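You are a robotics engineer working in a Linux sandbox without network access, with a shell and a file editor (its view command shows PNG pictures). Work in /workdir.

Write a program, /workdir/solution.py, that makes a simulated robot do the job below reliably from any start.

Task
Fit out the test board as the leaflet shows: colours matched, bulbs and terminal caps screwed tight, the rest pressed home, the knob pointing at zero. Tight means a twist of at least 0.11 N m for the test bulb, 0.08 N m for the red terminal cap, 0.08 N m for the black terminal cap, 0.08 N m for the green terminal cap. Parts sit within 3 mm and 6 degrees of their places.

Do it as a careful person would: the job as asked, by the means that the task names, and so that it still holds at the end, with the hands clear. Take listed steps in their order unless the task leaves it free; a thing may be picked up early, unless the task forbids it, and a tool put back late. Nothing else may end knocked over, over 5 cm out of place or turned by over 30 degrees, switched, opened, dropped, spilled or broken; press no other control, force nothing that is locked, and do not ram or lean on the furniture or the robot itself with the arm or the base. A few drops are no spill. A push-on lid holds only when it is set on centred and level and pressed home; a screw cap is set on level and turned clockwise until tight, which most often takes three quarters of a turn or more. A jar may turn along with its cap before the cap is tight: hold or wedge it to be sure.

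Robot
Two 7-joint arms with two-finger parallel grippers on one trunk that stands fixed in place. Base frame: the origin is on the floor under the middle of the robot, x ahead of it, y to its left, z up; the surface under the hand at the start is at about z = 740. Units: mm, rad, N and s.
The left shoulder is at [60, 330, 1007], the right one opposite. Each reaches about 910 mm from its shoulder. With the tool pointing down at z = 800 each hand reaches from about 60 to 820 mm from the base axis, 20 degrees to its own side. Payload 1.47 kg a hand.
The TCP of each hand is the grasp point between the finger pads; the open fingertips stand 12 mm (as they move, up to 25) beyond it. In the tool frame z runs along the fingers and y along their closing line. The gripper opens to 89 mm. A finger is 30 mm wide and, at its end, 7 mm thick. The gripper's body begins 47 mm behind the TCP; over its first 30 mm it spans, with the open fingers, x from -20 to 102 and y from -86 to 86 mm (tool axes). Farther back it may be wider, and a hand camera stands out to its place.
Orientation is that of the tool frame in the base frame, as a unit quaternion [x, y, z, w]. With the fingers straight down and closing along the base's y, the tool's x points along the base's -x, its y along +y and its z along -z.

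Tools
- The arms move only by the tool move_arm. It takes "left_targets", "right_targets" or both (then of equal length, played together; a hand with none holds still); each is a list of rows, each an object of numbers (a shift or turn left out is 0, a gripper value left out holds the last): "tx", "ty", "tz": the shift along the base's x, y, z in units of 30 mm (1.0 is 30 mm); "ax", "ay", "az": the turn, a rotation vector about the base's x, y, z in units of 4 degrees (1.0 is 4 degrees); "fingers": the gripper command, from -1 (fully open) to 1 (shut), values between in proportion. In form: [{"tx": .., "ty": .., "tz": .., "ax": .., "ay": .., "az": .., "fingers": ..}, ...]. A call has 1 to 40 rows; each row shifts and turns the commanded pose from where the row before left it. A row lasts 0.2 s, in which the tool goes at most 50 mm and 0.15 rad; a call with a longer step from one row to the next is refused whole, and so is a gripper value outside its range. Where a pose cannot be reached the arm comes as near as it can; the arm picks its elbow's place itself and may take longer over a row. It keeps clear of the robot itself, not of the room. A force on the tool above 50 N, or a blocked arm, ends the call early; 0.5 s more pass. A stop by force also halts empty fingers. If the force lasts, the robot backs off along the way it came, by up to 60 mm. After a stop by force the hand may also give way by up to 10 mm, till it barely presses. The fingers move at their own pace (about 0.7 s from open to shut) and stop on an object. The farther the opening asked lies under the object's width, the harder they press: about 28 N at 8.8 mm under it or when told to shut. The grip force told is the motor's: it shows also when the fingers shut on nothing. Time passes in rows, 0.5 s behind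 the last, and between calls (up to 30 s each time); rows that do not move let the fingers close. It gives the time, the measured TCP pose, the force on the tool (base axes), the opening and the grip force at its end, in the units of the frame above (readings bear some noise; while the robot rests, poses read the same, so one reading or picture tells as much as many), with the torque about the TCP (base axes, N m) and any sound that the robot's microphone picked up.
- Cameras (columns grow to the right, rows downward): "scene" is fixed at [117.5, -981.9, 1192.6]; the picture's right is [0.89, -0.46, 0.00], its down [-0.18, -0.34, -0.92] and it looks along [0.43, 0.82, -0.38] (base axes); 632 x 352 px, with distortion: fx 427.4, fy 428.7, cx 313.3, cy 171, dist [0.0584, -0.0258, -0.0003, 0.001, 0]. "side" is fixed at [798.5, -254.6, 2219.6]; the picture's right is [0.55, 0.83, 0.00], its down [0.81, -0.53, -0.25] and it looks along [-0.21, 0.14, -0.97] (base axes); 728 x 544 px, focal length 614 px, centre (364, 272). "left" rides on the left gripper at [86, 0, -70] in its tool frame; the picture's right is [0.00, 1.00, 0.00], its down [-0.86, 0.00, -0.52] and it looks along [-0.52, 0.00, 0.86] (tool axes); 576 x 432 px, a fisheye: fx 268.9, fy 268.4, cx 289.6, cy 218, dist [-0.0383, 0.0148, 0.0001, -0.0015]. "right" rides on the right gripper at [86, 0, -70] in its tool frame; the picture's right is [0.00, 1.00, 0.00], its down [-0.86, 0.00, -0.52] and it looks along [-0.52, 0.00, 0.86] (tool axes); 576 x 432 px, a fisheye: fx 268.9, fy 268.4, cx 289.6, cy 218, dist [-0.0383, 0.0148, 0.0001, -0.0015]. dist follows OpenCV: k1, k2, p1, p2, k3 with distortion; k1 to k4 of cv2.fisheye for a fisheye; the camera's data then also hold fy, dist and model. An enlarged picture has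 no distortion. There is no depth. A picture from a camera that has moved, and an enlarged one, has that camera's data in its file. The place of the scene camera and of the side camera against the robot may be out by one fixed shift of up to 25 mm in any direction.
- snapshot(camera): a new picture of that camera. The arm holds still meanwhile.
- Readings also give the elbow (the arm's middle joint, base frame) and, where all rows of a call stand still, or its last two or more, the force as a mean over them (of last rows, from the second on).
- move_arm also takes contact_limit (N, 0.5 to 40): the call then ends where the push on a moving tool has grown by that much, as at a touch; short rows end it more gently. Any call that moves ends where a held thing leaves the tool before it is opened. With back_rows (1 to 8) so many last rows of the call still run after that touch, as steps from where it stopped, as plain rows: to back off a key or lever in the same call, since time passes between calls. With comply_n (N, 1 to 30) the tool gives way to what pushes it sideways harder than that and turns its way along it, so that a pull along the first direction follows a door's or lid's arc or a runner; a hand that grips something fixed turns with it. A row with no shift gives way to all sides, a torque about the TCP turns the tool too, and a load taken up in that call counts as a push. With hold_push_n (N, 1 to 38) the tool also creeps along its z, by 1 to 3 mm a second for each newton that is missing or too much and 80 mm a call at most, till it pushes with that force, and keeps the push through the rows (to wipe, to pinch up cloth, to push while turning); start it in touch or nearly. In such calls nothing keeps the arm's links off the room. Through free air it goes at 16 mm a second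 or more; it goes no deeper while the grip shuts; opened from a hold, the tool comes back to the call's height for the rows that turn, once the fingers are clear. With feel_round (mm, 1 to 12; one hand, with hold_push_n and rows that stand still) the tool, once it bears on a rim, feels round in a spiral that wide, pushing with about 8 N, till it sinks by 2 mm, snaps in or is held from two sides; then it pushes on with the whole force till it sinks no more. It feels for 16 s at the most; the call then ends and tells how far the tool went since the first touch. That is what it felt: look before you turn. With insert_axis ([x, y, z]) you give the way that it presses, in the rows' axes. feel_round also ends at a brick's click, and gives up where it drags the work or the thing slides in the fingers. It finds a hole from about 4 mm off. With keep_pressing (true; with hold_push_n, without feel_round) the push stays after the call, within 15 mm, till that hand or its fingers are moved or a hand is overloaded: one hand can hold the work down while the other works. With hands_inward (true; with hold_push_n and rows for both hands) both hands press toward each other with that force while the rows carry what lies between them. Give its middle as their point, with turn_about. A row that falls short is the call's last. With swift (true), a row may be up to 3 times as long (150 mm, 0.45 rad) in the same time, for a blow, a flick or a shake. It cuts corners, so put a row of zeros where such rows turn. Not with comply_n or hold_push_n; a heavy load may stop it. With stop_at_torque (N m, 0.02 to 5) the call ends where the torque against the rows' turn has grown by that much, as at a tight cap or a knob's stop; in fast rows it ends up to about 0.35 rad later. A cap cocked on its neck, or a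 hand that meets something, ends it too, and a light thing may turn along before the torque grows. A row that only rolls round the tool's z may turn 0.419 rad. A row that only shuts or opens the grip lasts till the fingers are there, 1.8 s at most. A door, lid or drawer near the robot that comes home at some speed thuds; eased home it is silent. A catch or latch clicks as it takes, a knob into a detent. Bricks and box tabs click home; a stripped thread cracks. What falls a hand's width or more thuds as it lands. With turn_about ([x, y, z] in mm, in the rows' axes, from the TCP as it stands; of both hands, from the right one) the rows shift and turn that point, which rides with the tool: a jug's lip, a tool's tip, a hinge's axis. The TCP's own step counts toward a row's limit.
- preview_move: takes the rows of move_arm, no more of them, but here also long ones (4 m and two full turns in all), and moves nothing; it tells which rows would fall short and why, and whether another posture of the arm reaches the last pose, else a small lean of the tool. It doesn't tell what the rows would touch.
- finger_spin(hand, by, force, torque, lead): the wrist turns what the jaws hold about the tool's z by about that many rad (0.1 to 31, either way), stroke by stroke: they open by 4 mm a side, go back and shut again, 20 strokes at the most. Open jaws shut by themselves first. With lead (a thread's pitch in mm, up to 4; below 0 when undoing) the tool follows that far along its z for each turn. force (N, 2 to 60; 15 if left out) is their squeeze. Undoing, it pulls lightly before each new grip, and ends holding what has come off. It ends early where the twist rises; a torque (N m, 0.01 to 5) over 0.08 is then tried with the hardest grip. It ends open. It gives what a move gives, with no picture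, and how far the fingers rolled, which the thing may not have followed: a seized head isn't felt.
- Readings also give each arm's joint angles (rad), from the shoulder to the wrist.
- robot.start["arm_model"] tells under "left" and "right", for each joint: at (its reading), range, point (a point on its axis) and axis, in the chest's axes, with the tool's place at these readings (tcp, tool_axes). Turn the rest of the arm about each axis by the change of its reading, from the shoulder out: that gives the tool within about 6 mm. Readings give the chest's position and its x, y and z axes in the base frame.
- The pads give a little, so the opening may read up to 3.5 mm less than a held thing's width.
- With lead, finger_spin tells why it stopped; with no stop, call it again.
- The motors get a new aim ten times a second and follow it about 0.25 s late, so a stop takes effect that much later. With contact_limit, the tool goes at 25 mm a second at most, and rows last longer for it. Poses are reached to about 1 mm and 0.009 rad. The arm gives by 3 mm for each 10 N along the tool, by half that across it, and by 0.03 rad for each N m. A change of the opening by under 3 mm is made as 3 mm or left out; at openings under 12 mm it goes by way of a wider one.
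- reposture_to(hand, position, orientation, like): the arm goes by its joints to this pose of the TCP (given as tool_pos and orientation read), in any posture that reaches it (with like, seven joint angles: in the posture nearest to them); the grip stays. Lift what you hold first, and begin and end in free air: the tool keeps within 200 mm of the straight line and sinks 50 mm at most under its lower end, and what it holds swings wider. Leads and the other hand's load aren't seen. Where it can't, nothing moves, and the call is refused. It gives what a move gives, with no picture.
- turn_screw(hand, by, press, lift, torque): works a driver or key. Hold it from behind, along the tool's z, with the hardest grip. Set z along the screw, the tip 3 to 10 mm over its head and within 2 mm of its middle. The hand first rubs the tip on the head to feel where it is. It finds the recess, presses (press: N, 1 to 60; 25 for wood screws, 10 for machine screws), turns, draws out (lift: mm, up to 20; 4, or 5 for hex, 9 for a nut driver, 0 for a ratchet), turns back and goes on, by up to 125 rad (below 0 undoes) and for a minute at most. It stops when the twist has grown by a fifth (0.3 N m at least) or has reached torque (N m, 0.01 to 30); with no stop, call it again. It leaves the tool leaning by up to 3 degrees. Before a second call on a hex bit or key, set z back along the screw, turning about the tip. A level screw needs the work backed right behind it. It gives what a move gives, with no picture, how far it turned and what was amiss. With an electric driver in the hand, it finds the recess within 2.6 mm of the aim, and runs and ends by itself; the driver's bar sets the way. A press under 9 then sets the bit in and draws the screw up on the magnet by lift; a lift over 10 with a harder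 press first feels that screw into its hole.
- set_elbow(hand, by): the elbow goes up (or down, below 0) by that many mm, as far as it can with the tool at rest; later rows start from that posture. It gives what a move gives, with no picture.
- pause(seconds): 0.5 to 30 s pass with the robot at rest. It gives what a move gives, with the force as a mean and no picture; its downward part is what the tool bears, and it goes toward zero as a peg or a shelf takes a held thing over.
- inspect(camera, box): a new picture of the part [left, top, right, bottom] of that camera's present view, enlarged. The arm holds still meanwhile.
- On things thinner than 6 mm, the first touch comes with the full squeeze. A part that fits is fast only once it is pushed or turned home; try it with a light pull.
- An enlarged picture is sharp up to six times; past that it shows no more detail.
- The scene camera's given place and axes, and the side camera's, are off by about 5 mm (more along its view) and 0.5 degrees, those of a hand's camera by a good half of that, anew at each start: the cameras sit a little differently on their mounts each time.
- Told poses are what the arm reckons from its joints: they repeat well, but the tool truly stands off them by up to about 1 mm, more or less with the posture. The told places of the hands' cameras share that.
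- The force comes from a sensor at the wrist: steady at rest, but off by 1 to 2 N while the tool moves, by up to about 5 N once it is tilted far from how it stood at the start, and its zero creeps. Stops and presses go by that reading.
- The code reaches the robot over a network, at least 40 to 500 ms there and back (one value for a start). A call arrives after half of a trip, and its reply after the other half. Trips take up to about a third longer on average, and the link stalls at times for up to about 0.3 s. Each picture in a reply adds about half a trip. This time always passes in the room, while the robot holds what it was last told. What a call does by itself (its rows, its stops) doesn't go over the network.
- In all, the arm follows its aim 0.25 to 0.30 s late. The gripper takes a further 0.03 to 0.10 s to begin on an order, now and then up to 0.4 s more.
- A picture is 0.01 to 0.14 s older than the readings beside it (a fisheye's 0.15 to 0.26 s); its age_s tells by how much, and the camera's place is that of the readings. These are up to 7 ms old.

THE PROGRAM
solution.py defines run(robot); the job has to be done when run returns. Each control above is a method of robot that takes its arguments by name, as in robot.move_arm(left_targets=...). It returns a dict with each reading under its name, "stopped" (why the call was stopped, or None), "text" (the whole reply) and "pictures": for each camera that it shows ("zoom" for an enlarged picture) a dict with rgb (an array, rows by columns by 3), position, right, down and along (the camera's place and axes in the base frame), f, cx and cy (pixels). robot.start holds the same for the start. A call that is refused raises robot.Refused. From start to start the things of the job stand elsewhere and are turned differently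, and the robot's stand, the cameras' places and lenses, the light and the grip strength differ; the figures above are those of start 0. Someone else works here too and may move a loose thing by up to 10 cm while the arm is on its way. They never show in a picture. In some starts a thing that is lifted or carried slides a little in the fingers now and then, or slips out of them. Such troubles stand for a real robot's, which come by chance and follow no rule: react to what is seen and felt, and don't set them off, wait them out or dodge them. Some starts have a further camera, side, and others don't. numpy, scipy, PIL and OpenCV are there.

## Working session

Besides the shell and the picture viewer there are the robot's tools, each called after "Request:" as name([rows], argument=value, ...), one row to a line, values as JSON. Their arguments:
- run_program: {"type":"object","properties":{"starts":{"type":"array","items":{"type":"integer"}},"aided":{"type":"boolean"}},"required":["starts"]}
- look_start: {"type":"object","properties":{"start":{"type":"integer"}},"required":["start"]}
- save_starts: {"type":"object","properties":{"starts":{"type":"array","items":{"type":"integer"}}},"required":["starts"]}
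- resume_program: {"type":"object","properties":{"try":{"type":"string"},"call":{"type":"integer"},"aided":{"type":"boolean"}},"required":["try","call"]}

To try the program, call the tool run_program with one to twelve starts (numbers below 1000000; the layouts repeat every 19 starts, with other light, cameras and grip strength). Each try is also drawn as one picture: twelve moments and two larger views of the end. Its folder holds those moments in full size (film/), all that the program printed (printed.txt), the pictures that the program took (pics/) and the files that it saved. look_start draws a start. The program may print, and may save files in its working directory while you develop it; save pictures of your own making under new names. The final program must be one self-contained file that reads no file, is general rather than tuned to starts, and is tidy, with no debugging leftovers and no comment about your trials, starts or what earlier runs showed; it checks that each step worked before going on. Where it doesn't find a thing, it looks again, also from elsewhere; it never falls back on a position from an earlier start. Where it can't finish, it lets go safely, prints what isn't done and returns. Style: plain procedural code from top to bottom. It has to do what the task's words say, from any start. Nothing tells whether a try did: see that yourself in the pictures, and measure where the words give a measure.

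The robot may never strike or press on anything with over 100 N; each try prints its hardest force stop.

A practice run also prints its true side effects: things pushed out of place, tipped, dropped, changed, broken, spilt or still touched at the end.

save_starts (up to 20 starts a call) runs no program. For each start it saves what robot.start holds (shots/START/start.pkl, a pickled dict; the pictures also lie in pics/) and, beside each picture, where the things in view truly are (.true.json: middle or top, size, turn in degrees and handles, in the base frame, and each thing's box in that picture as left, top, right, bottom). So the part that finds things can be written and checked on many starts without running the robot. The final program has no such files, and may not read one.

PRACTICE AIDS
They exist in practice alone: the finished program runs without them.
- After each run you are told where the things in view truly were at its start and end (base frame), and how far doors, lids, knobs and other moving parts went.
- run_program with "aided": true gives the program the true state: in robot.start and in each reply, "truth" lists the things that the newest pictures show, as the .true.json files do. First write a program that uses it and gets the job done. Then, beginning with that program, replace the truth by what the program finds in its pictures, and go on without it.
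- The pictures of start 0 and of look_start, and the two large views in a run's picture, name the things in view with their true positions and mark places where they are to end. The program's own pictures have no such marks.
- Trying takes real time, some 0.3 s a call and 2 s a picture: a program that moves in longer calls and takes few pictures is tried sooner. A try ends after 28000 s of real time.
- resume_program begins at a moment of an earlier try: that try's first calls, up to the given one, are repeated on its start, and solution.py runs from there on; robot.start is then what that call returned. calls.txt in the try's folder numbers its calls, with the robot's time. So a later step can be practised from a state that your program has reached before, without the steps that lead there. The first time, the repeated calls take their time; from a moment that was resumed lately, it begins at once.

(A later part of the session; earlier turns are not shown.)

```bash
cd /workdir; awk -F'[][ ]+' '$2>=612 && $2<=632' runs/055_start18/log.txt | grep -v swing | cut -c1-170 | head -24; echo; awk -F'[][ ]+' '$2>=851 && $2<=872' runs/055_start11/log.txt | grep -v swing | cut -c1-170 | head -24
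```

```text
[612 1310] DROP 1 link | 196 0 [590. 300.]
[613 1311]    > move_arm right {} [590.  281.5 925.3] F [0.9, -0.6, 0.2] w 50.90 heard: thud
[614 1312] SETBACK the link slipped out of the fingers 
[624 1327]   stock link [543.39 257.14 746.15] 1.08 1.03 (np.float64(0.27015800461123174), np.float64(0.07003342398960156))
[624 1327]   stock link [450.67 297.83 746.13] 1.27 1.17 (np.float64(0.5233526409738107), np.float64(0.5392204612172812))
[631 1338]   stock link [543.39 257.14 746.15] 1.08 1.12 (np.float64(0.6062486518891879), np.float64(0.336313471198978))
[631 1338]   stock link [450.67 297.83 746.13] 1.27 1.10 (np.float64(0.8519876104926243), np.float64(1.6506941073980734))
[631 1338] PICK link left carry [450.67 297.83 746.13] cost 29.39 z [-0. -0. -1.] w 29.00 41.00

[851 1654] DROP 2 link | 229 1 [575.92  -4.66]
[853 1656] SETBACK the link slipped out of the fingers 
[860 1664]   stock knob [ 574.97 -327.87  749.29] 1.15 1.02 (np.float64(0.6627685977470571), np.float64(0.45394174513972296))
[860 1664]   stock green lens [ 765.64 -128.57  748.25] 1.64 1.37 (np.float64(0.9762098687859415), np.float64(1.058711069215365))
[860 1664]   stock red terminal cap [ 492.21 -271.18  748.43] 1.11 0.49 (np.float64(18.07131602136001), np.float64(179.86689870434324))
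[860 1664]     leaning link 0.48 0.51 3.56 [-0.53 -0.3  -2.71]
[860 1664]     maybe  link [508.4    7.75 790.44] axis [-0.93 -0.36 -0.  ] score 473.61 0.50 1.00 fit 0.48 pl 1.00 merit 0.47
[860 1664]     maybe  link [497.3    3.52 790.35] axis [0.94 0.34 0.  ] score 467.48 0.49 1.00 fit 0.47 pl 1.00 merit 0.46
[860 1664]     maybe  link [508.78   5.77 790.48] axis [-0.99  0.16  0.  ] score 407.12 0.43 1.00 fit 0.32 pl 1.00 merit 0.29
[860 1664]     maybe  link [495.61   8.47 790.48] axis [ 0.87 -0.49 -0.  ] score 396.36 0.42 1.00 fit 0.26 pl 1.00 merit 0.23
[860 1664]     maybe T link [500.18  11.49 796.73] axis [ 0.2  -0.84 -0.51] score 504.85 0.65 1.00 fit 0.20 pl 1.00 merit 0.20
[860 1664]     maybe T link [498.74   1.21 788.67] axis [ 0.15  0.79 -0.6 ] score 491.08 0.69 1.00 fit 0.26 pl 0.90 merit 0.23
[860 1664]     maybe T link [505.79   7.86 784.31] axis [-0.81 -0.36  0.47] score 481.44 0.55 1.00 fit 0.35 pl 1.00 merit 0.34
[860 1664]     maybe T link [497.7    7.98 791.92] axis [ 0.24 -0.4  -0.89] score 479.27 0.60 1.00 fit 0.23 pl 1.00 merit 0.23
[860 1664]     maybe T link [499.03   2.47 791.9 ] axis [ 0.27  0.56 -0.78] score 494.68 0.61 1.00 fit 0.32 pl 0.96 merit 0.30
[860 1664]     leaning link 0.33 0.42 12.54 [ 3.63 -2.56  6.16]
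[860 1664]     maybe  link [506.39 142.31 784.63] axis [-0.97 -0.13  0.19] score 247.29 0.63 0.40 fit 0.42 pl 0.94 merit 0.36
[860 1664]     maybe  link [497.07 140.03 777.51] axis [ 0.74  0.67 -0.  ] score 189.95 0.40 0.49 fit 0.23 pl 0.50 merit 0.09
[860 1664]     maybe  link [501.28 148.82 777.5 ] axis [-0.51 -0.86  0.  ] score 175.42 0.42 0.43 fit 0.21 pl 0.50 merit 0.08
[860 1664]     maybe T link [510.06 130.93 798.25] axis [-0.99 -0.13  0.07] score 274.67 0.73 0.36 fit 0.23 pl 0.94 merit 0.21
[860 1664]     maybe T link [503.45 128.57 791.49] axis [ 0.63  0.39 -0.67] score 255.23 0.54 0.74 fit 0.13 pl 0.75 merit 0.09
[860 1664]     maybe T link [510.81 130.34 786.75] axis [-0.74 -0.31  0.6 ] score 254.14 0.54 0.73 fit 0.21 pl 0.78 merit 0.15
[860 1664]     maybe T link [506.39 141.08 786.69] axis [-0.99 -0.07  0.11] score 297.46 0.73 0.37 fit 0.19 pl 0.91 merit 0.17
[860 1664]     maybe T link [512.   126.3  790.87] axis [-0.71  0.55 -0.43] score 241.84 0.51 0.72 fit 0.14 pl 0.74 merit 0.09
```

```bash
cd /workdir && ls dev dev/src && wc -l dev/src/*.py && ls runs | tail -20
```

```text
dev:
at.py
ba.py
boretest.py
build.py
cal0.pkl
cam0.py
capfit.py
data.py
dbg.py
dbg_leg.py
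dropres.py
drops.py
dry.py
dryall.sh
e1.py
e10.py
e11.py
e2.py
e20.py
e3.py
e4.py
e5.py
e6.py
e7.py
e8.py
e9.py
endlook.py
ends.py
ends2.py
ev.py
evalall.sh
evaldet.py
evaldrop.py
evalplan.py
fake.py
final_041.py
final_050.py
kin.py
lenstest.py
lg.sh
lint.py
mont.py
pc.py
pinset.py
pintest.py
pm.py
raw.py
scene0.pkl
scene1.pkl
scene10.pkl
scene11.pkl
scene12.pkl
scene13.pkl
scene14.pkl
scene15.pkl
scene16.pkl
scene17.pkl
scene18.pkl
scene2.pkl
scene3.pkl
scene4.pkl
scene5.pkl
scene6.pkl
scene7.pkl
scene8.pkl
scene9.pkl
shapefit.py
show.py
side.py
sk.py
slips.py
smallset.py
smalltest.py
src
src_016
src_022
src_025
src_031
src_034
src_039
src_040
src_041
src_043
src_048
src_049
src_050
st.py
stack.py
sub.py
t1.py
t2.py
t3.py
topview.py
x0.py
x1.py

dev/src:
a_base.py
b_shapes.py
c_motion.py
d_views.py
e_scene.py
f_fit.py
g_find.py
h_plan.py
i_work.py
   170 dev/src/a_base.py
   176 dev/src/b_shapes.py
   291 dev/src/c_motion.py
    86 dev/src/d_views.py
   233 dev/src/e_scene.py
   181 dev/src/f_fit.py
   290 dev/src/g_find.py
   344 dev/src/h_plan.py
   651 dev/src/i_work.py
  2422 total
054_start13
054_start18
054_start3
054_start4
054_start5
054_start7
054_start8
054_start9
055_start0
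055_start1
055_start11
055_start12
055_start13
055_start18
055_start3
055_start4
055_start5
055_start7
055_start8
055_start9
```

```bash
cd /workdir && cat dev/src/i_work.py
```

```text
# ---------------------------------------------------------------- keeping track of the parts

def missing_kinds():
    return [kind for kind in KINDS
            for _ in range(sum(k is kind for k, _ in STEPS) - sum(part.kind is kind for part in world.parts))]


def forget(part):
    world.parts = [other for other in world.parts if other is not part]
    world.held = {hand: None if held is part else held for hand, held in world.held.items()}
    redraw()


def lose(part, spot, why):
    """Gives up what is known of a part; the surroundings of the spot will be looked at next."""
    forget(part)
    world.to_look_at.append(np.r_[spot[:2], world.table])
    raise Setback("the " + part.kind.name + " " + why)


def take_stock(views):
    """Brings the list of loose parts up to date with new views."""
    views = [view for view in views if view is not None]
    for part in loose_parts():
        showing = views_of([view for view in views if shows(view, middle(part), part.kind.radius)], middle(part), 0)
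        if len(showing) > 1:
            place, fit = settle(part, showing)
            log("  stock", part.kind.name, middle(part), part.fit, fit, apart(place, part.pose))  #DBG
            if fit < 0.7 * min(part.fit, 1) or np.linalg.norm(apply(place, part.kind.middle) - middle(part)) > 5:
                forget(part)
    world.parts += detect(views, missing_kinds(), world.parts)
    redraw()


def look_round(spot, hands=HANDS):
    """Looks at a spot from three sides; again more aslant, where less gleams, if a part is still missing."""
    for slant in (0.25, 0.75):
        take_stock([look(spot, 190, 330, slant * side - Z, hands) for side in (Y, -Y, -X)])
        if not missing_kinds():
            return


def survey_again():
    world.survey_due, views = False, survey()
    map_fixtures(views)
    take_stock(views)


# ---------------------------------------------------------------- picking up and laying down

def withdraw(hand, vector):
    """Moves a hand straight out of a tight spot. After a push the arm may need to be told twice."""
    goal = shift(vector) @ tool(hand)
    if straight(hand, goal, 15) is None and not close(tool(hand), goal, 4, 5):
        straight(hand, goal, 15)


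def shuts_on(hand, width, askew=False):
    """Shuts the fingers. Gives whether they hold something of this width, or less if it was askew between them."""
    return (8 if askew else width - 4.5) < set_fingers(hand, 0) < width + 2.5


def take(hand, part, own, grip_pose, use):
    """Notes that a hand, meant to be at grip_pose, has shut on a part whose pose was own; the pads centre it."""
    off = apply(inverse(tool(hand)), grip_pose[:3, 3]) * [1, 0, 1]
    part.grip[hand] = shift(off) @ inverse(grip_pose) @ own
    part.pose, part.use, part.width = None, use, opening(hand)
    world.held[hand] = part
    redraw()


def check_held(hand):
    part = world.held[hand]
    if opening(hand) < min(part.width - 6, 5):
        lose(part, tool(hand)[:3, 3], "slipped out of the fingers")


def along_pads(grip, measured, pivot, ball):
    """Of a measured change of grip, only what the pads allow: a slide, a swivel, and for a ball a tilt toward them."""
    slide = (apply(measured @ inverse(grip), pivot) - pivot) * [1, 0, 1]
    return small_move(np.r_[pivot + slide, np.degrees(twist(grip, measured)) * [ball, 1, 0]]) @ shift(-pivot) @ grip


def centre_view(view, kind, own, axes):
    """Shifts a view's camera along the closing line, the y of the axes, till it shows a part between the pads."""
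    seen = refine(kind, own, [(view, np.eye(4))], axes, (2, 1.5, 2.5, 0.7, 3, 0.7))[0]
    view.told = shift((apply(own, kind.middle) - apply(seen, kind.middle)) @ axes[:3, 1] * axes[:3, 1]) @ view.told


def check_grip(hand, cameras):
    """Measures how a part sits in a hand with the cameras of these hands. One alone only tells of a clear slide."""
    part, place, both = world.held[hand], tool(hand), len(cameras) > 1
    kind, grip, ball = part.kind, part.grip[hand], part.kind is BULB and part.use == "axial"
    views = [photo(camera, apply(place @ grip, kind.middle), kind.radius + 12) for camera in cameras]
    check_held(hand)
    points, sights = apply(grip, kind.points), [(view, place) for view in views]
    pinched = points[(np.abs(points[:, 0]) < 15) & (points[:, 2] < tip(part.width))]
    pivot = apply(grip, BULB.waists[0] * Z) if ball else pinched.mean(0) if len(pinched) else tip(part.width) * Z
    downward = unit(-place[2, :3] * [1, 0, 1] + 0.01 * Z)
    axes = frame(np.cross(Y, downward), downward, pivot * [1, 0, 1])
    for view in views if both else ():
        centre_view(view, kind, place @ grip, place @ axes)
    measured, fit = refine(kind, grip, sights, axes, (2 if both else 0.4, 0.5, 2.5, 0.7, 3, 0.7))
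    if fit < 0.9:
        wider = refine(kind, grip, sights, axes, (5 if both else 1, 0.5, 6, 1 + 7 * ball, 12, 1 + 7 * ball))
        measured, fit = wider if wider[1] > fit + 0.08 else (measured, fit)
    if not both:
        measured = along_pads(grip, measured, axes[:3, 3], ball)
    elif kind.family == "capacitor":
        doubt = 7 if part.use == "axial" and part.shown else np.inf
        measured = inverse(place) @ find_pins(kind, place @ measured, views, doubt)
    if kind.family in ("cap", "knob"):
        measured = inverse(place) @ find_bore(kind, place @ measured, views)
    change = apply(measured, kind.bottom * Z) - apply(grip, kind.bottom * Z)
    slid = np.linalg.norm(change) > 2 or measured[:3, 2] @ grip[:3, 2] < np.cos(np.radians(6))
    log("  grip", kind.name, hand, len(cameras), "fit", fit, "foot moved", change, "turned", np.degrees(twist(grip, measured)), "SLID" * bool(slid))  #DBG
    event("grip", kind=kind.name, views=[v.number for v in views], before=tool(hand) @ grip, pose=tool(hand) @ measured, fit=fit)  #DBG
    clear = fit > (0.42 if kind is BULB else 0.5) and part.use != "rough"
    if clear and (both or slid):
        part.grip[hand] = measured
    if both and not clear or part.grip[hand][:3, 2] @ grip[:3, 2] < np.cos(np.radians(35)):
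        part.use = "carry" if clear else "rough"
        raise Setback("the " + kind.name + " is not held as it should be")
    if kind is KNOB and part.use == "axial":
        part.grip[hand] = inverse(place) @ aim_pointer(place @ part.grip[hand], views[0])


def recognise(part, view):
    """Checks in a close view that a part lies where it was, and corrects its pose."""
    place, fit = examine(part, [view])
    log("  hover", part.kind.name, "fit", part.fit, fit, "moved", apply(place, part.kind.middle) - middle(part), np.degrees(twist(part.pose, place)))  #DBG
    event("hover", kind=part.kind.name, views=[view.number], before=part.pose, pose=place, fit=fit)  #DBG
    if fit < 0.55:
        lose(part, middle(part), "is not where it was")
    part.pose = place


def on_its_pins(part):
    return part.kind.family == "capacitor" and part.pose[2, 2] > 0.7 and not on_board(part.pose[:3, 3])


def in_a_rack(part):
    return on_its_pins(part) and bool(world.racks) and part.pose[2, 3] > world.table + 13


def work_loose(hand, gap):
    """Rocks a gripped part under a pull, leaning it to and fro. Gives whether it comes free.

    The fingers creep up the part, so they grip afresh now and then, too quickly for it to sink back.
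    """
    unladen, ahead = force_on(hand)[2], tool(hand)[:3, 0]
    rocking = np.outer([1, 0, 0, -1, -1, 0, 0, 1] * 3, 12 * tool(hand)[:3, 1])
    for _ in range(6):
        if nudge(hand, 5 * Z, 5 * Z, *rocking) or nudge(hand, 14 * ahead, *rocking) or nudge(hand, 4 * Z - 10 * ahead):
            return False
        log("  rocked", tool(hand)[:3, 3], force_on(hand), tool(OTHER[hand])[:3, 3], force_on(OTHER[hand]))  #DBG
        if force_on(hand)[2] > unladen - 2:
            return True
        nudge(hand, *[-2 * Z - 0.8 * ahead] * 5)
        set_fingers(hand, gap)
        if nudge(hand, -4 * Z) or not shuts_on(hand, world.held[hand].width):
            return False
    return False


def pick_up(grasp, stuck=False):
    """Grips a part and lifts it. Gives whether it came; one that stays stuck is let go again."""
    part, hand, planned = grasp.part, grasp.hand, squared(grasp.part)
    log("PICK", part.kind.name, hand, grasp.use, middle(part), "cost", float(grasp.cost), "z", (planned @ grasp.tool)[:3, 2], "w", float(grasp.width), float(grasp.gap))  #DBG
    redraw()
    try:
        travel(hand, planned @ grasp.tool @ shift(-STANDOFF * Z), grasp.gap)
        recognise(part, photo(hand, middle(part), part.kind.radius + 20))
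    except Setback:
        world.failed_grasps.append(planned @ grasp.tool)
        raise
    place = part.pose @ facing(part.kind, part.pose, planned[:3, 0]) @ grasp.tool
    redraw([part])
    room = finger_room(place, grasp.width)
    if not close(place, planned @ grasp.tool, *((1.5, 2.5) if room is None else (15, 15))):
        raise Setback("the " + part.kind.name + " has to be taken otherwise")
    gap = grasp.gap if room is None else room[1]
    if abs(gap - opening(hand)) > 2:
        set_fingers(hand, gap)
    unladen, own, spot, part.shown = force_on(hand)[2], part.pose, middle(part), False
    if approach(hand, place, place[:3, 2]) < 2.5 and shuts_on(hand, grasp.width, grasp.use == "rough"):
        take(hand, part, own, place, grasp.use)
        if stuck and not work_loose(hand, gap):
            let_go(hand, gap, own)
            withdraw(hand, STANDOFF * Z)
            return False
        withdraw(hand, 60 * Z)
        check_held(hand)
        if force_on(hand)[2] > unladen - 6 and tool(hand)[2, 3] > place[2, 3] + 40:
            return True
        approach(hand, place, -Z)
    world.failed_grasps.append(place)
    set_fingers(hand, gap)
    withdraw(hand, -STANDOFF * place[:3, 2])
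    lose(part, spot, "could not be picked up")


def fresh_grasp(old):
    """The best grasp with which the same hand can pull at a part, after a new look at it."""
    look_round(middle(old.part), [old.hand])
    for part in filter(in_a_rack, loose_parts(old.part.kind)):
        redraw([part])
        grasp = pulling_grasp(old.hand, part)
        redraw()
        if grasp is not None:
            return grasp
    raise Setback("the " + old.part.kind.name + " has to be taken otherwise")


def bear_down(hand, force):
    """Lets a hand that is in touch bear down till it reads this force."""
    inward = unit((SHOULDER[hand] - tool(hand)[:3, 3]) * [1, 1, 0])
    for _ in range(10):
        missing = min(force - force_on(hand)[2], 7)
        if missing > 1.5:
            nudge(hand, missing * (GIVE_OUT * inward - GIVE_UP * Z))


def pull_out(grasp):
    """Picks up a part that sticks in a rack while the other hand holds the rack down."""
    grasp = fresh_grasp(grasp)
    name, hand, place = grasp.part.kind.name, OTHER[grasp.hand], steadying(grasp)
    log("HOLD", None if place is None else place[:3, 2:].T, middle(grasp.part))  #DBG
    if place is None:
        world.failed_grasps.append(squared(grasp.part) @ grasp.tool)
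        raise Setback("the rack of the " + name + " cannot be held")
    travel(hand, shift(STANDOFF * Z) @ place, 0)
    unladen = force_on(hand)[2]
    try:
        approach(hand, shift(-5 * Z) @ place, -Z, slowly=9)
        for _ in range(4):
            bear_down(hand, unladen + 31)
            if not close(tool(hand), place, 25, 10):
                break
            grasp = fresh_grasp(grasp)
            if pick_up(grasp, stuck=True):
                return
        raise Setback("the " + name + " did not come free")
    finally:
        withdraw(hand, (STANDOFF + 25) * Z)


def drag(grasp):
    """Presses lightly on a part with the shut fingertips and slides it over the table."""
    part, hand = grasp.part, grasp.hand
    log("DRAG", part.kind.name, hand, middle(part), grasp.way, grasp.place[:3, 2])  #DBG
    redraw()
    travel(hand, shift(STANDOFF * Z) @ grasp.place, 0)
    if 1 < approach(hand, shift(-5 * Z) @ grasp.place, -Z, limit=3, slowly=9) < 9:
        follow(hand, between(tool(hand), shift(grasp.way) @ tool(hand), 2.5), hold_push_n=4)
    withdraw(hand, STANDOFF * Z)
    lose(part, middle(part), "had to be dragged free")


def let_go(hand, gap, own):
    """Opens a hand; its part then has the given pose."""
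    world.held[hand].pose, world.held[hand] = own, None
    set_fingers(hand, gap)
    redraw()


def put_down(hand):
    """Lays a hand's part on the bare table, where it is easy to take again."""
    part = world.held[hand]
    check_grip(hand, [hand])
    holding = part.kind, hand, part.grip[hand], part.width, tool(hand)[:3, 3]
    steady = None if part.setbacks > 4 or part.use == "rough" else better_place(*holding)
    own = any_place(*holding) if steady is None else steady
    log("PUT", part.kind.name, hand, own[:3, 3], "z", (own @ inverse(part.grip[hand]))[:3, 2])  #DBG
    doubt = 2 * part.kind.radius * (part.use == "rough")
    travel(hand, shift((55 + doubt / 2) * Z) @ own @ inverse(part.grip[hand]))
    check_grip(hand, [hand])
    now, wanted = (apply(there, part.kind.corners)[:, 2].min() for there in (tool(hand) @ part.grip[hand], own))
    place = shift((wanted - now - 2) * Z) @ tool(hand)
    # A part that has swivelled in the fingers touches early, but gives way at a second touch.
    down = any(approach(hand, place, -Z, limit=4, slowly=7) < short for short in (10, 10, 10, 10 + doubt))
    check_held(hand)
    if not down:
        withdraw(hand, 50 * Z)
        part.use = "rough"
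        world.to_look_at.append(np.r_[apply(own, part.kind.middle)[:2], world.table])
        raise Setback("something is in the way of the " + part.kind.name)
    let_go(hand, part.width + 16, own)
    withdraw(hand, 20 * Z - 40 * place[:3, 2])
    if steady is None:
        lose(part, middle(part), "had to be left to find its own rest")


# ---------------------------------------------------------------- from hand to hand

MEETING_HEIGHT = 175  # over the table


def presented(giver):
    """A held part's pose in its hand, rolled so that its x points where the hand that holds it sideways is."""
    part, grip = world.held[giver], world.held[giver].grip[giver]
    return grip @ (facing(part.kind, grip, -Z, 90) if part.use == "side" else facing(part.kind, grip, X))


def receiving(giver):
    """The tool pose and opening with which the other hand takes a part, clear of the giver's fingers."""
    part, own = world.held[giver], presented(giver)
    pads = apply(inverse(own), pad_points(round(part.width)))
    taken = pads[np.abs(pads[:, 0]) < 18, 2]
    if part.use != "axial":
        tips = shift(taken.max(initial=part.kind.hold - 2.5) * Z + 2.5 * Z) @ FROM_ABOVE
    else:
        tips = shift(taken.min(initial=part.kind.shank + 2.5) * Z - 17.5 * Z) @ SIDEWAYS @ shift(4.4 * Z)
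    grip, width = gripped(part.kind, inverse(part.grip[giver]) @ own @ tips)
    return tool(giver) @ part.grip[giver] @ inverse(grip), width


def hazard(spot):
    """How bad a spot is for a part to fall on: near the table's edge it may roll off, on the board get wedged."""
    beside_board = (np.abs(apply(inverse(world.board), spot)[:2]) - BOARD_HALF).max()
    return np.exp((world.table_top[:, 0].min() - spot[0]) / 80) + 0.3 * np.exp(-max(beside_board, 0) / 60)


def meeting(giver):
    """Where a hand can hold its part out to the other: the least hazardous place that both get to with ease."""
    use, here = world.held[giver].use, tool(giver)[:3, 3]
    across = SIDE[OTHER[giver] if use == "axial" else giver] * Y
    own = frame(X + Z, -across, 45 * Z) if use == "foot" else frame(Z + across, Z - across)
    giving = own @ inverse(presented(giver))
    places = {giver: giving, OTHER[giver]: giving @ inverse(tool(giver)) @ receiving(giver)[0]}

    def cost(spot):
        return hazard(spot) + np.linalg.norm(spot - here) / 400 * (0.05 + hazard((spot + here) / 2))

    def easy(hand, place):
        work = effort(hand, place, 80)
        return work is not None and work < 7 and free(apply(place, hand_points(round(OPEN))), 40)

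    spots = np.array(list(product(range(350, 640, 40), range(-400, 401, 50), [world.table + MEETING_HEIGHT])))
    for spot in sorted(spots, key=cost):
        if all(easy(hand, shift(spot) @ place) for hand, place in places.items()):
            log("  meeting", spot, float(hazard(spot)), [round(effort(h, shift(spot) @ p, 80), 1) for h, p in places.items()])  #DBG
            return shift(spot) @ giving
    raise Setback("there is no place for the hands to meet")


def present(giver):
    """Brings both hands together, at right angles or face to face, and measures the grip with both cameras."""
    travel(giver, meeting(giver))
    check_held(giver)
    place, width = receiving(giver)
    travel(OTHER[giver], place @ shift(-80 * Z), max(width + 18, 40))
    check_grip(giver, [giver, OTHER[giver]])
    world.held[giver].shown = True


def hand_over(giver):
    """Passes a part from a hand that holds it by the shank to one that takes it from the top, or back."""
    part, taker = world.held[giver], OTHER[giver]
    log("PASS", part.kind.name, giver, part.use)  #DBG
    present(giver)
    place, width = receiving(giver)
    own, given_width = tool(giver) @ part.grip[giver], part.width
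    if width < 8 or approach(taker, place, place[:3, 2]) > 2.5 or not shuts_on(taker, width):
        set_fingers(taker, width + 18)
        withdraw(taker, -80 * place[:3, 2])
        raise Setback("the " + part.kind.name + " could not be passed on")
    take(taker, part, own, place, "side" if part.use == "axial" else "axial")
    let_go(giver, given_width + 20, None)
    withdraw(giver, -70 * tool(giver)[:3, 2])
    check_grip(taker, [taker, giver])


# ---------------------------------------------------------------- setting parts in

PITCH = {"bulb": 3.6, "cap": 1.0}
TWIST = {"bulb": 0.15, "cap": 0.12}
LEAST_ROLL = 12.0  # rad; a thread that gets tight sooner is cocked
HEIGHT_DOUBT = 4.0  # by which a height felt with an arm may be out
PUSH = {"fuse": 24, "capacitor": 24, "link": 12, "knob": 8, "lens": 6, "bulb": 5, "cap": 5}  # with the part in the grip
GIVE_UP, GIVE_OUT = 0.85, 0.27  # mm by which an arm gives for each newton that it bears


def height_over(hand, seat):
    return (tool(hand) @ world.held[hand].grip[hand] - seat)[2, 3]


def force_on(hand):
    return np.array(world.readings[hand + "_ft_force"])


def nudge(hand, *vectors, **options):
    """Shifts a hand's aim by one step after the other. Returns why it was stopped, or None."""
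    rows = [dict(zip(("tx", "ty", "tz"), (vector / 30).tolist())) for vector in vectors]
    return call("move_arm", **{hand + "_targets": rows + [{}, {}]}, **options)["stopped"]


def snapped():
    """Whether something has snapped in, and has not popped out again."""
    return [sound for sound in world.sounds if sound in ("snap", "pop")][-1:] == ["snap"]


def sink(hand, goal, force, pinned=False):
    """Pushes a hand down step by step till it is as low as a point, bears with this force or something snaps.

    The hand keeps over the point till it first bears, and from then on gives way sideways, unless it is pinned.
    """
    zero, aim = force_on(hand), tool(hand)[:3, 3]
    inward = unit((SHOULDER[hand] - goal) * [1, 1, 0])
    push, lean, guided, world.sounds = 0 * Z, 0.0, False, []
    for _ in range(24):
        bearing, miss = pinned or push[2] > 1.5, goal - tool(hand)[:3, 3]
        guided = not pinned and (guided or bearing)
        stride = min(4 if bearing else 2.5, GIVE_UP * (force + 2 - push[2]))
        more_lean = bearing * GIVE_OUT * (push[2] + stride / GIVE_UP) - lean
        aside = more_lean * inward + (0.2 * push * bearing + 0.7 * miss * (not guided)) * [1, 1, 0]
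        if nudge(hand, aside - stride * Z) if push[2] < 26 else nudge(hand, aside, hold_push_n=min(push[2] + 8, 38)):
            return  # stopped, and so eased already
        aim, lean, push = aim + aside - stride * Z, lean + more_lean, force_on(hand) - zero
        log("     sink", float(stride), tool(hand)[:3, 3] - goal, "F", push, world.sounds)  #DBG
        if push[2] > force or tool(hand)[2, 3] < goal[2] or snapped():
            break
    nudge(hand, np.clip(tool(hand)[:3, 3] - aim, -15, 42))
    log("     eased", tool(hand)[:3, 3] - goal, "F", force_on(hand) - zero, world.sounds)  #DBG


def lead_in(hand, seat):
    """Sets a held part into its seat, feeling for the way if it must. Gives whether it sits there."""
    part = world.held[hand]
    kind, place = part.kind, seat @ inverse(part.grip[hand])
    well_in = kind.rim - (4 if kind.family in PITCH else 2.5)
    if approach(hand, shift((kind.rim + 3) * Z) @ place, -Z) > 5:
        return False
    log("  over", (tool(hand) - place)[:3, 3])  #DBG
    sink(hand, place[:3, 3] - 2.5 * Z, min(PUSH[kind.family], 12))
    if not snapped() and height_over(hand, seat) > (kind.rim - 1 if kind.family == "capacitor" else well_in):
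        nudge(hand, 0 * Z, hold_push_n=10, feel_round=3 if kind.small or part.setbacks else 2, insert_axis=[0, 0, -1])
        log("  felt", (tool(hand) - place)[:3, 3], world.sounds)  #DBG
    if not snapped() and PUSH[kind.family] > 12 and height_over(hand, seat) < kind.rim - 0.6:
        sink(hand, np.r_[tool(hand)[:2, 3], place[2, 3] - 2.5], PUSH[kind.family])
    if snapped():
        return True
    check_grip(hand, [hand])
    height, own = height_over(hand, seat), tool(hand) @ part.grip[hand]
    log("  sits", float(height), apart(tool(hand) @ part.grip[hand], shift(height * Z) @ seat))  #DBG
    return height < well_in and close(own, shift(height * Z) @ seat, 4.5, 4 if kind is KNOB else 8)


def touch_top(hand, kind, seat):
    """Feels for a part's top with the shut fingertips. Gives by how much it stands higher than when it is home."""
    on_top = frame(tool(hand)[:3, 0], -Z, seat[:3, 3] + (kind.top + tip(0) + 0.4) * Z)
    straight(hand, shift((kind.rim + 6) * Z) @ on_top, 15)
    set_fingers(hand, 0)
    approach(hand, shift(-7 * Z) @ on_top, -Z, limit=4, slowly=kind.rim + 8)
    log("  touch at", float((tool(hand) - on_top)[2, 3]), world.sounds)  #DBG
    return (tool(hand) - on_top)[2, 3]


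def press_home(hand, kind, seat):
    """Presses a part home unless it has snapped in already. Gives whether it is fast, and its height."""
    height = touch_top(hand, kind, seat)
    home = tool(hand)[:3, 3] - height * Z
    if not snapped() and height > -HEIGHT_DOUBT:
        sink(hand, home - HEIGHT_DOUBT * Z, 37.2, pinned=True)
        height = tool(hand)[2, 3] - home[2]
        if snapped() and height > HEIGHT_DOUBT:
            height = touch_top(hand, kind, seat)
    return snapped(), height


def screw_tight(hand, kind, seat):
    """Screws a part down, and off again if it seems cocked. Gives whether it is tight, and its height."""
    gap, pitch, rolled, tight = opening(hand), PITCH[kind.family], 0.0, False
    for _ in range(6):
        if not tight and rolled < 40:
            text = call("finger_spin", hand=hand, by=22, force=15, torque=TWIST[kind.family], lead=pitch)["text"]
            rolled += sum(map(float, re.findall(r"fingers rolled: (-?[\d.]+)", text)))
            tight = "rose to the torque" in text
    fast = tight and rolled > LEAST_ROLL
    if not fast:
        call("finger_spin", hand=hand, by=-min(rolled + 4, 25), force=15, torque=0.3, lead=-pitch)
        set_fingers(hand, gap)
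    return fast, touch_top(hand, kind, seat)


def turn_to_zero(hand, seat):
    """Turns the knob till its pointer is seen to stand at zero. Gives whether it does."""
    for _ in range(8):
        set_fingers(hand, 50)
        error = twist(aim_pointer(seat, photo(hand, apply(seat, KNOB.middle), KNOB.radius + 12)), seat)[2]
        log("  pointer off", float(np.degrees(error)))  #DBG
        if abs(error) < np.radians(3.5):
            return True
        place = frame(tool(hand)[:3, 0], -Z, apply(seat, (KNOB.hold + tip(32)) * Z))
        approach(hand, place, -Z)
        set_fingers(hand, 0)
        follow(hand, between(tool(hand), tool(hand) @ turn(Z, -np.degrees(error)), 5), stop_at_torque=0.2)
        set_fingers(hand, 50)
        withdraw(hand, 50 * Z)
    return False


def set_in(hand):
    """Brings a part held from the top to its seat and makes it fast there."""
    part = world.held[hand]
    kind = part.kind
    way = seating(kind, hand, part.grip[hand], part.width)
    if way is None:
        part.setbacks += 2
        raise Setback("the " + kind.name + " cannot be set in as it is held")
    seat = way[1]
    log("SET", kind.name, hand, seat[:3, 3], "cost", float(way[0]))  #DBG
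    rest(OTHER[hand])
    travel(hand, shift(45 * Z) @ seat @ inverse(part.grip[hand]))
    check_grip(hand, [hand])
    room = finger_room(seat @ inverse(part.grip[hand]), part.width)
    gap = part.width + 8 if room is None else room[1]
    if not lead_in(hand, seat):
        withdraw(hand, 45 * Z)
        part.shown = False
        raise Setback("the " + kind.name + " did not go in")
    on_axis = frame(tool(hand)[:3, 0], -Z, [*(tool(hand) @ part.grip[hand])[:2, 3], tool(hand)[2, 3]])
    let_go(hand, gap, seat)
    if kind.family in PITCH:
        straight(hand, on_axis, 3)
    fast, height = (screw_tight if kind.family in PITCH else press_home)(hand, kind, seat)
    withdraw(hand, 40 * Z)
    if height < -HEIGHT_DOUBT:
        lose(part, seat[:3, 3], "is not in its seat")
    part.done = fast and height < HEIGHT_DOUBT
    if not part.done:
        part.pose = shift(height * Z) @ seat
        part.setbacks += 1
        raise Setback("the " + kind.name + " is not fast in its seat")
    if kind is KNOB and not turn_to_zero(hand, seat):
        world.not_done.append("the knob's pointer")
    set_fingers(hand, 60)  #DBG
    view = photo(hand, middle(part), part.kind.radius + 15)  #DBG
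    place, fit = refine(part.kind, seat, [(view, np.eye(4))], seat, (0.5, 0.5, 3, 1, 1, 2))  #DBG
    place = aim_pointer(place, view) if part.kind is KNOB else place  #DBG
    log("  seated", part.kind.name, fit, (place - seat)[:3, 3], np.degrees(twist(seat, place)))  #DBG
    event("seated", kind=part.kind.name, views=[view.number], before=seat, pose=place, fit=fit)  #DBG


# ---------------------------------------------------------------- the job

def holding_hand():
    return next((hand for hand in HANDS if world.held[hand] is not None), None)


def fetch(kind):
    """Picks up a part of this kind, or clears the way for that."""
    grasp = choose_grasp(kind)
    if grasp is None:
        part = loose_parts(kind)[0]
        lose(part, middle(part), "cannot be reached")
    if in_a_rack(grasp.part):
        pull_out(grasp)
    elif grasp.use == "drag":
        drag(grasp)
    else:
        pick_up(grasp)


def advance(kind):
    """Takes the next step toward having a part of this kind in its seat. Gives whether it is there."""
    hand = holding_hand()
    if hand is not None:
        part = world.held[hand]
        check_held(hand)
        unwanted = part.kind is not kind or part.use in ("carry", "rough") or part.setbacks > 2
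        if unwanted and (part.use != "axial" or part.kind.small or part.setbacks > 4):
            put_down(hand)
            part.setbacks = 0
        elif unwanted or part.use != "axial":
            hand_over(hand)
        elif not part.shown and (part.kind.family == "capacitor" or part.setbacks > 0):
            present(hand)
        else:
            set_in(hand)
            return True
    elif world.to_look_at:
        look_round(world.to_look_at.pop())
    elif world.survey_due or not loose_parts(kind):
        survey_again()
    else:
        fetch(kind)
    return False


def make_safe():
    """Takes the next step toward laying down any capacitor that stands on its pins, where it may topple
    or work a rack out of place. Gives whether none stands."""
    standing = list(filter(on_its_pins, loose_parts()))
    if holding_hand() or world.to_look_at:
        return advance(None)
    if standing:
        world.survey_due = True
        fetch(standing[0].kind)
    return not standing


def persist(step, *arguments):
    """Takes steps toward an aim until it is reached or too much has gone wrong. Gives whether it is reached."""
    setbacks, last_survey, world.failed_grasps = 0, world.surveys + 4, []
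    for _ in range(80):
        try:
            if step(*arguments):
                return True
        except (Setback, ValueError) as setback:  # the second comes of a picture that offers nothing to fit
            print("Setback:", setback)
            log("SETBACK", setback, "" if isinstance(setback, Setback) else traceback.format_exc())  #DBG
            setbacks += 1
            world.survey_due |= setbacks % 4 == 0
            if holding_hand():
                world.held[holding_hand()].setbacks += 1
        if setbacks > 14 or world.surveys >= last_survey:
            break
    return False


def hands_clear():
    """Lays down whatever is still held and takes both hands away from the table."""
    for hand in HANDS * 3:
        try:
            if world.held[hand] is not None:
                put_down(hand)
            rest(hand)
        except Setback as setback:
            print("Setback:", setback)
            if world.held[hand] is not None:
                world.held[hand].setbacks = 9


def run(robot):
    begin(robot)
    try:
        take_stock(get_bearings())
    except (Setback, ValueError) as setback:
        print("Nothing is done:", setback)
        return
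    world.survey_due = bool(missing_kinds())
    persist(make_safe)
    while world.steps:
        if not persist(advance, world.steps[0][0]):
            world.not_done.append(world.steps[0][0].name)
        world.steps.pop(0)
    hands_clear()
    print("Not done: " + ", ".join(world.not_done) if world.not_done else "The board is fitted out.")
```

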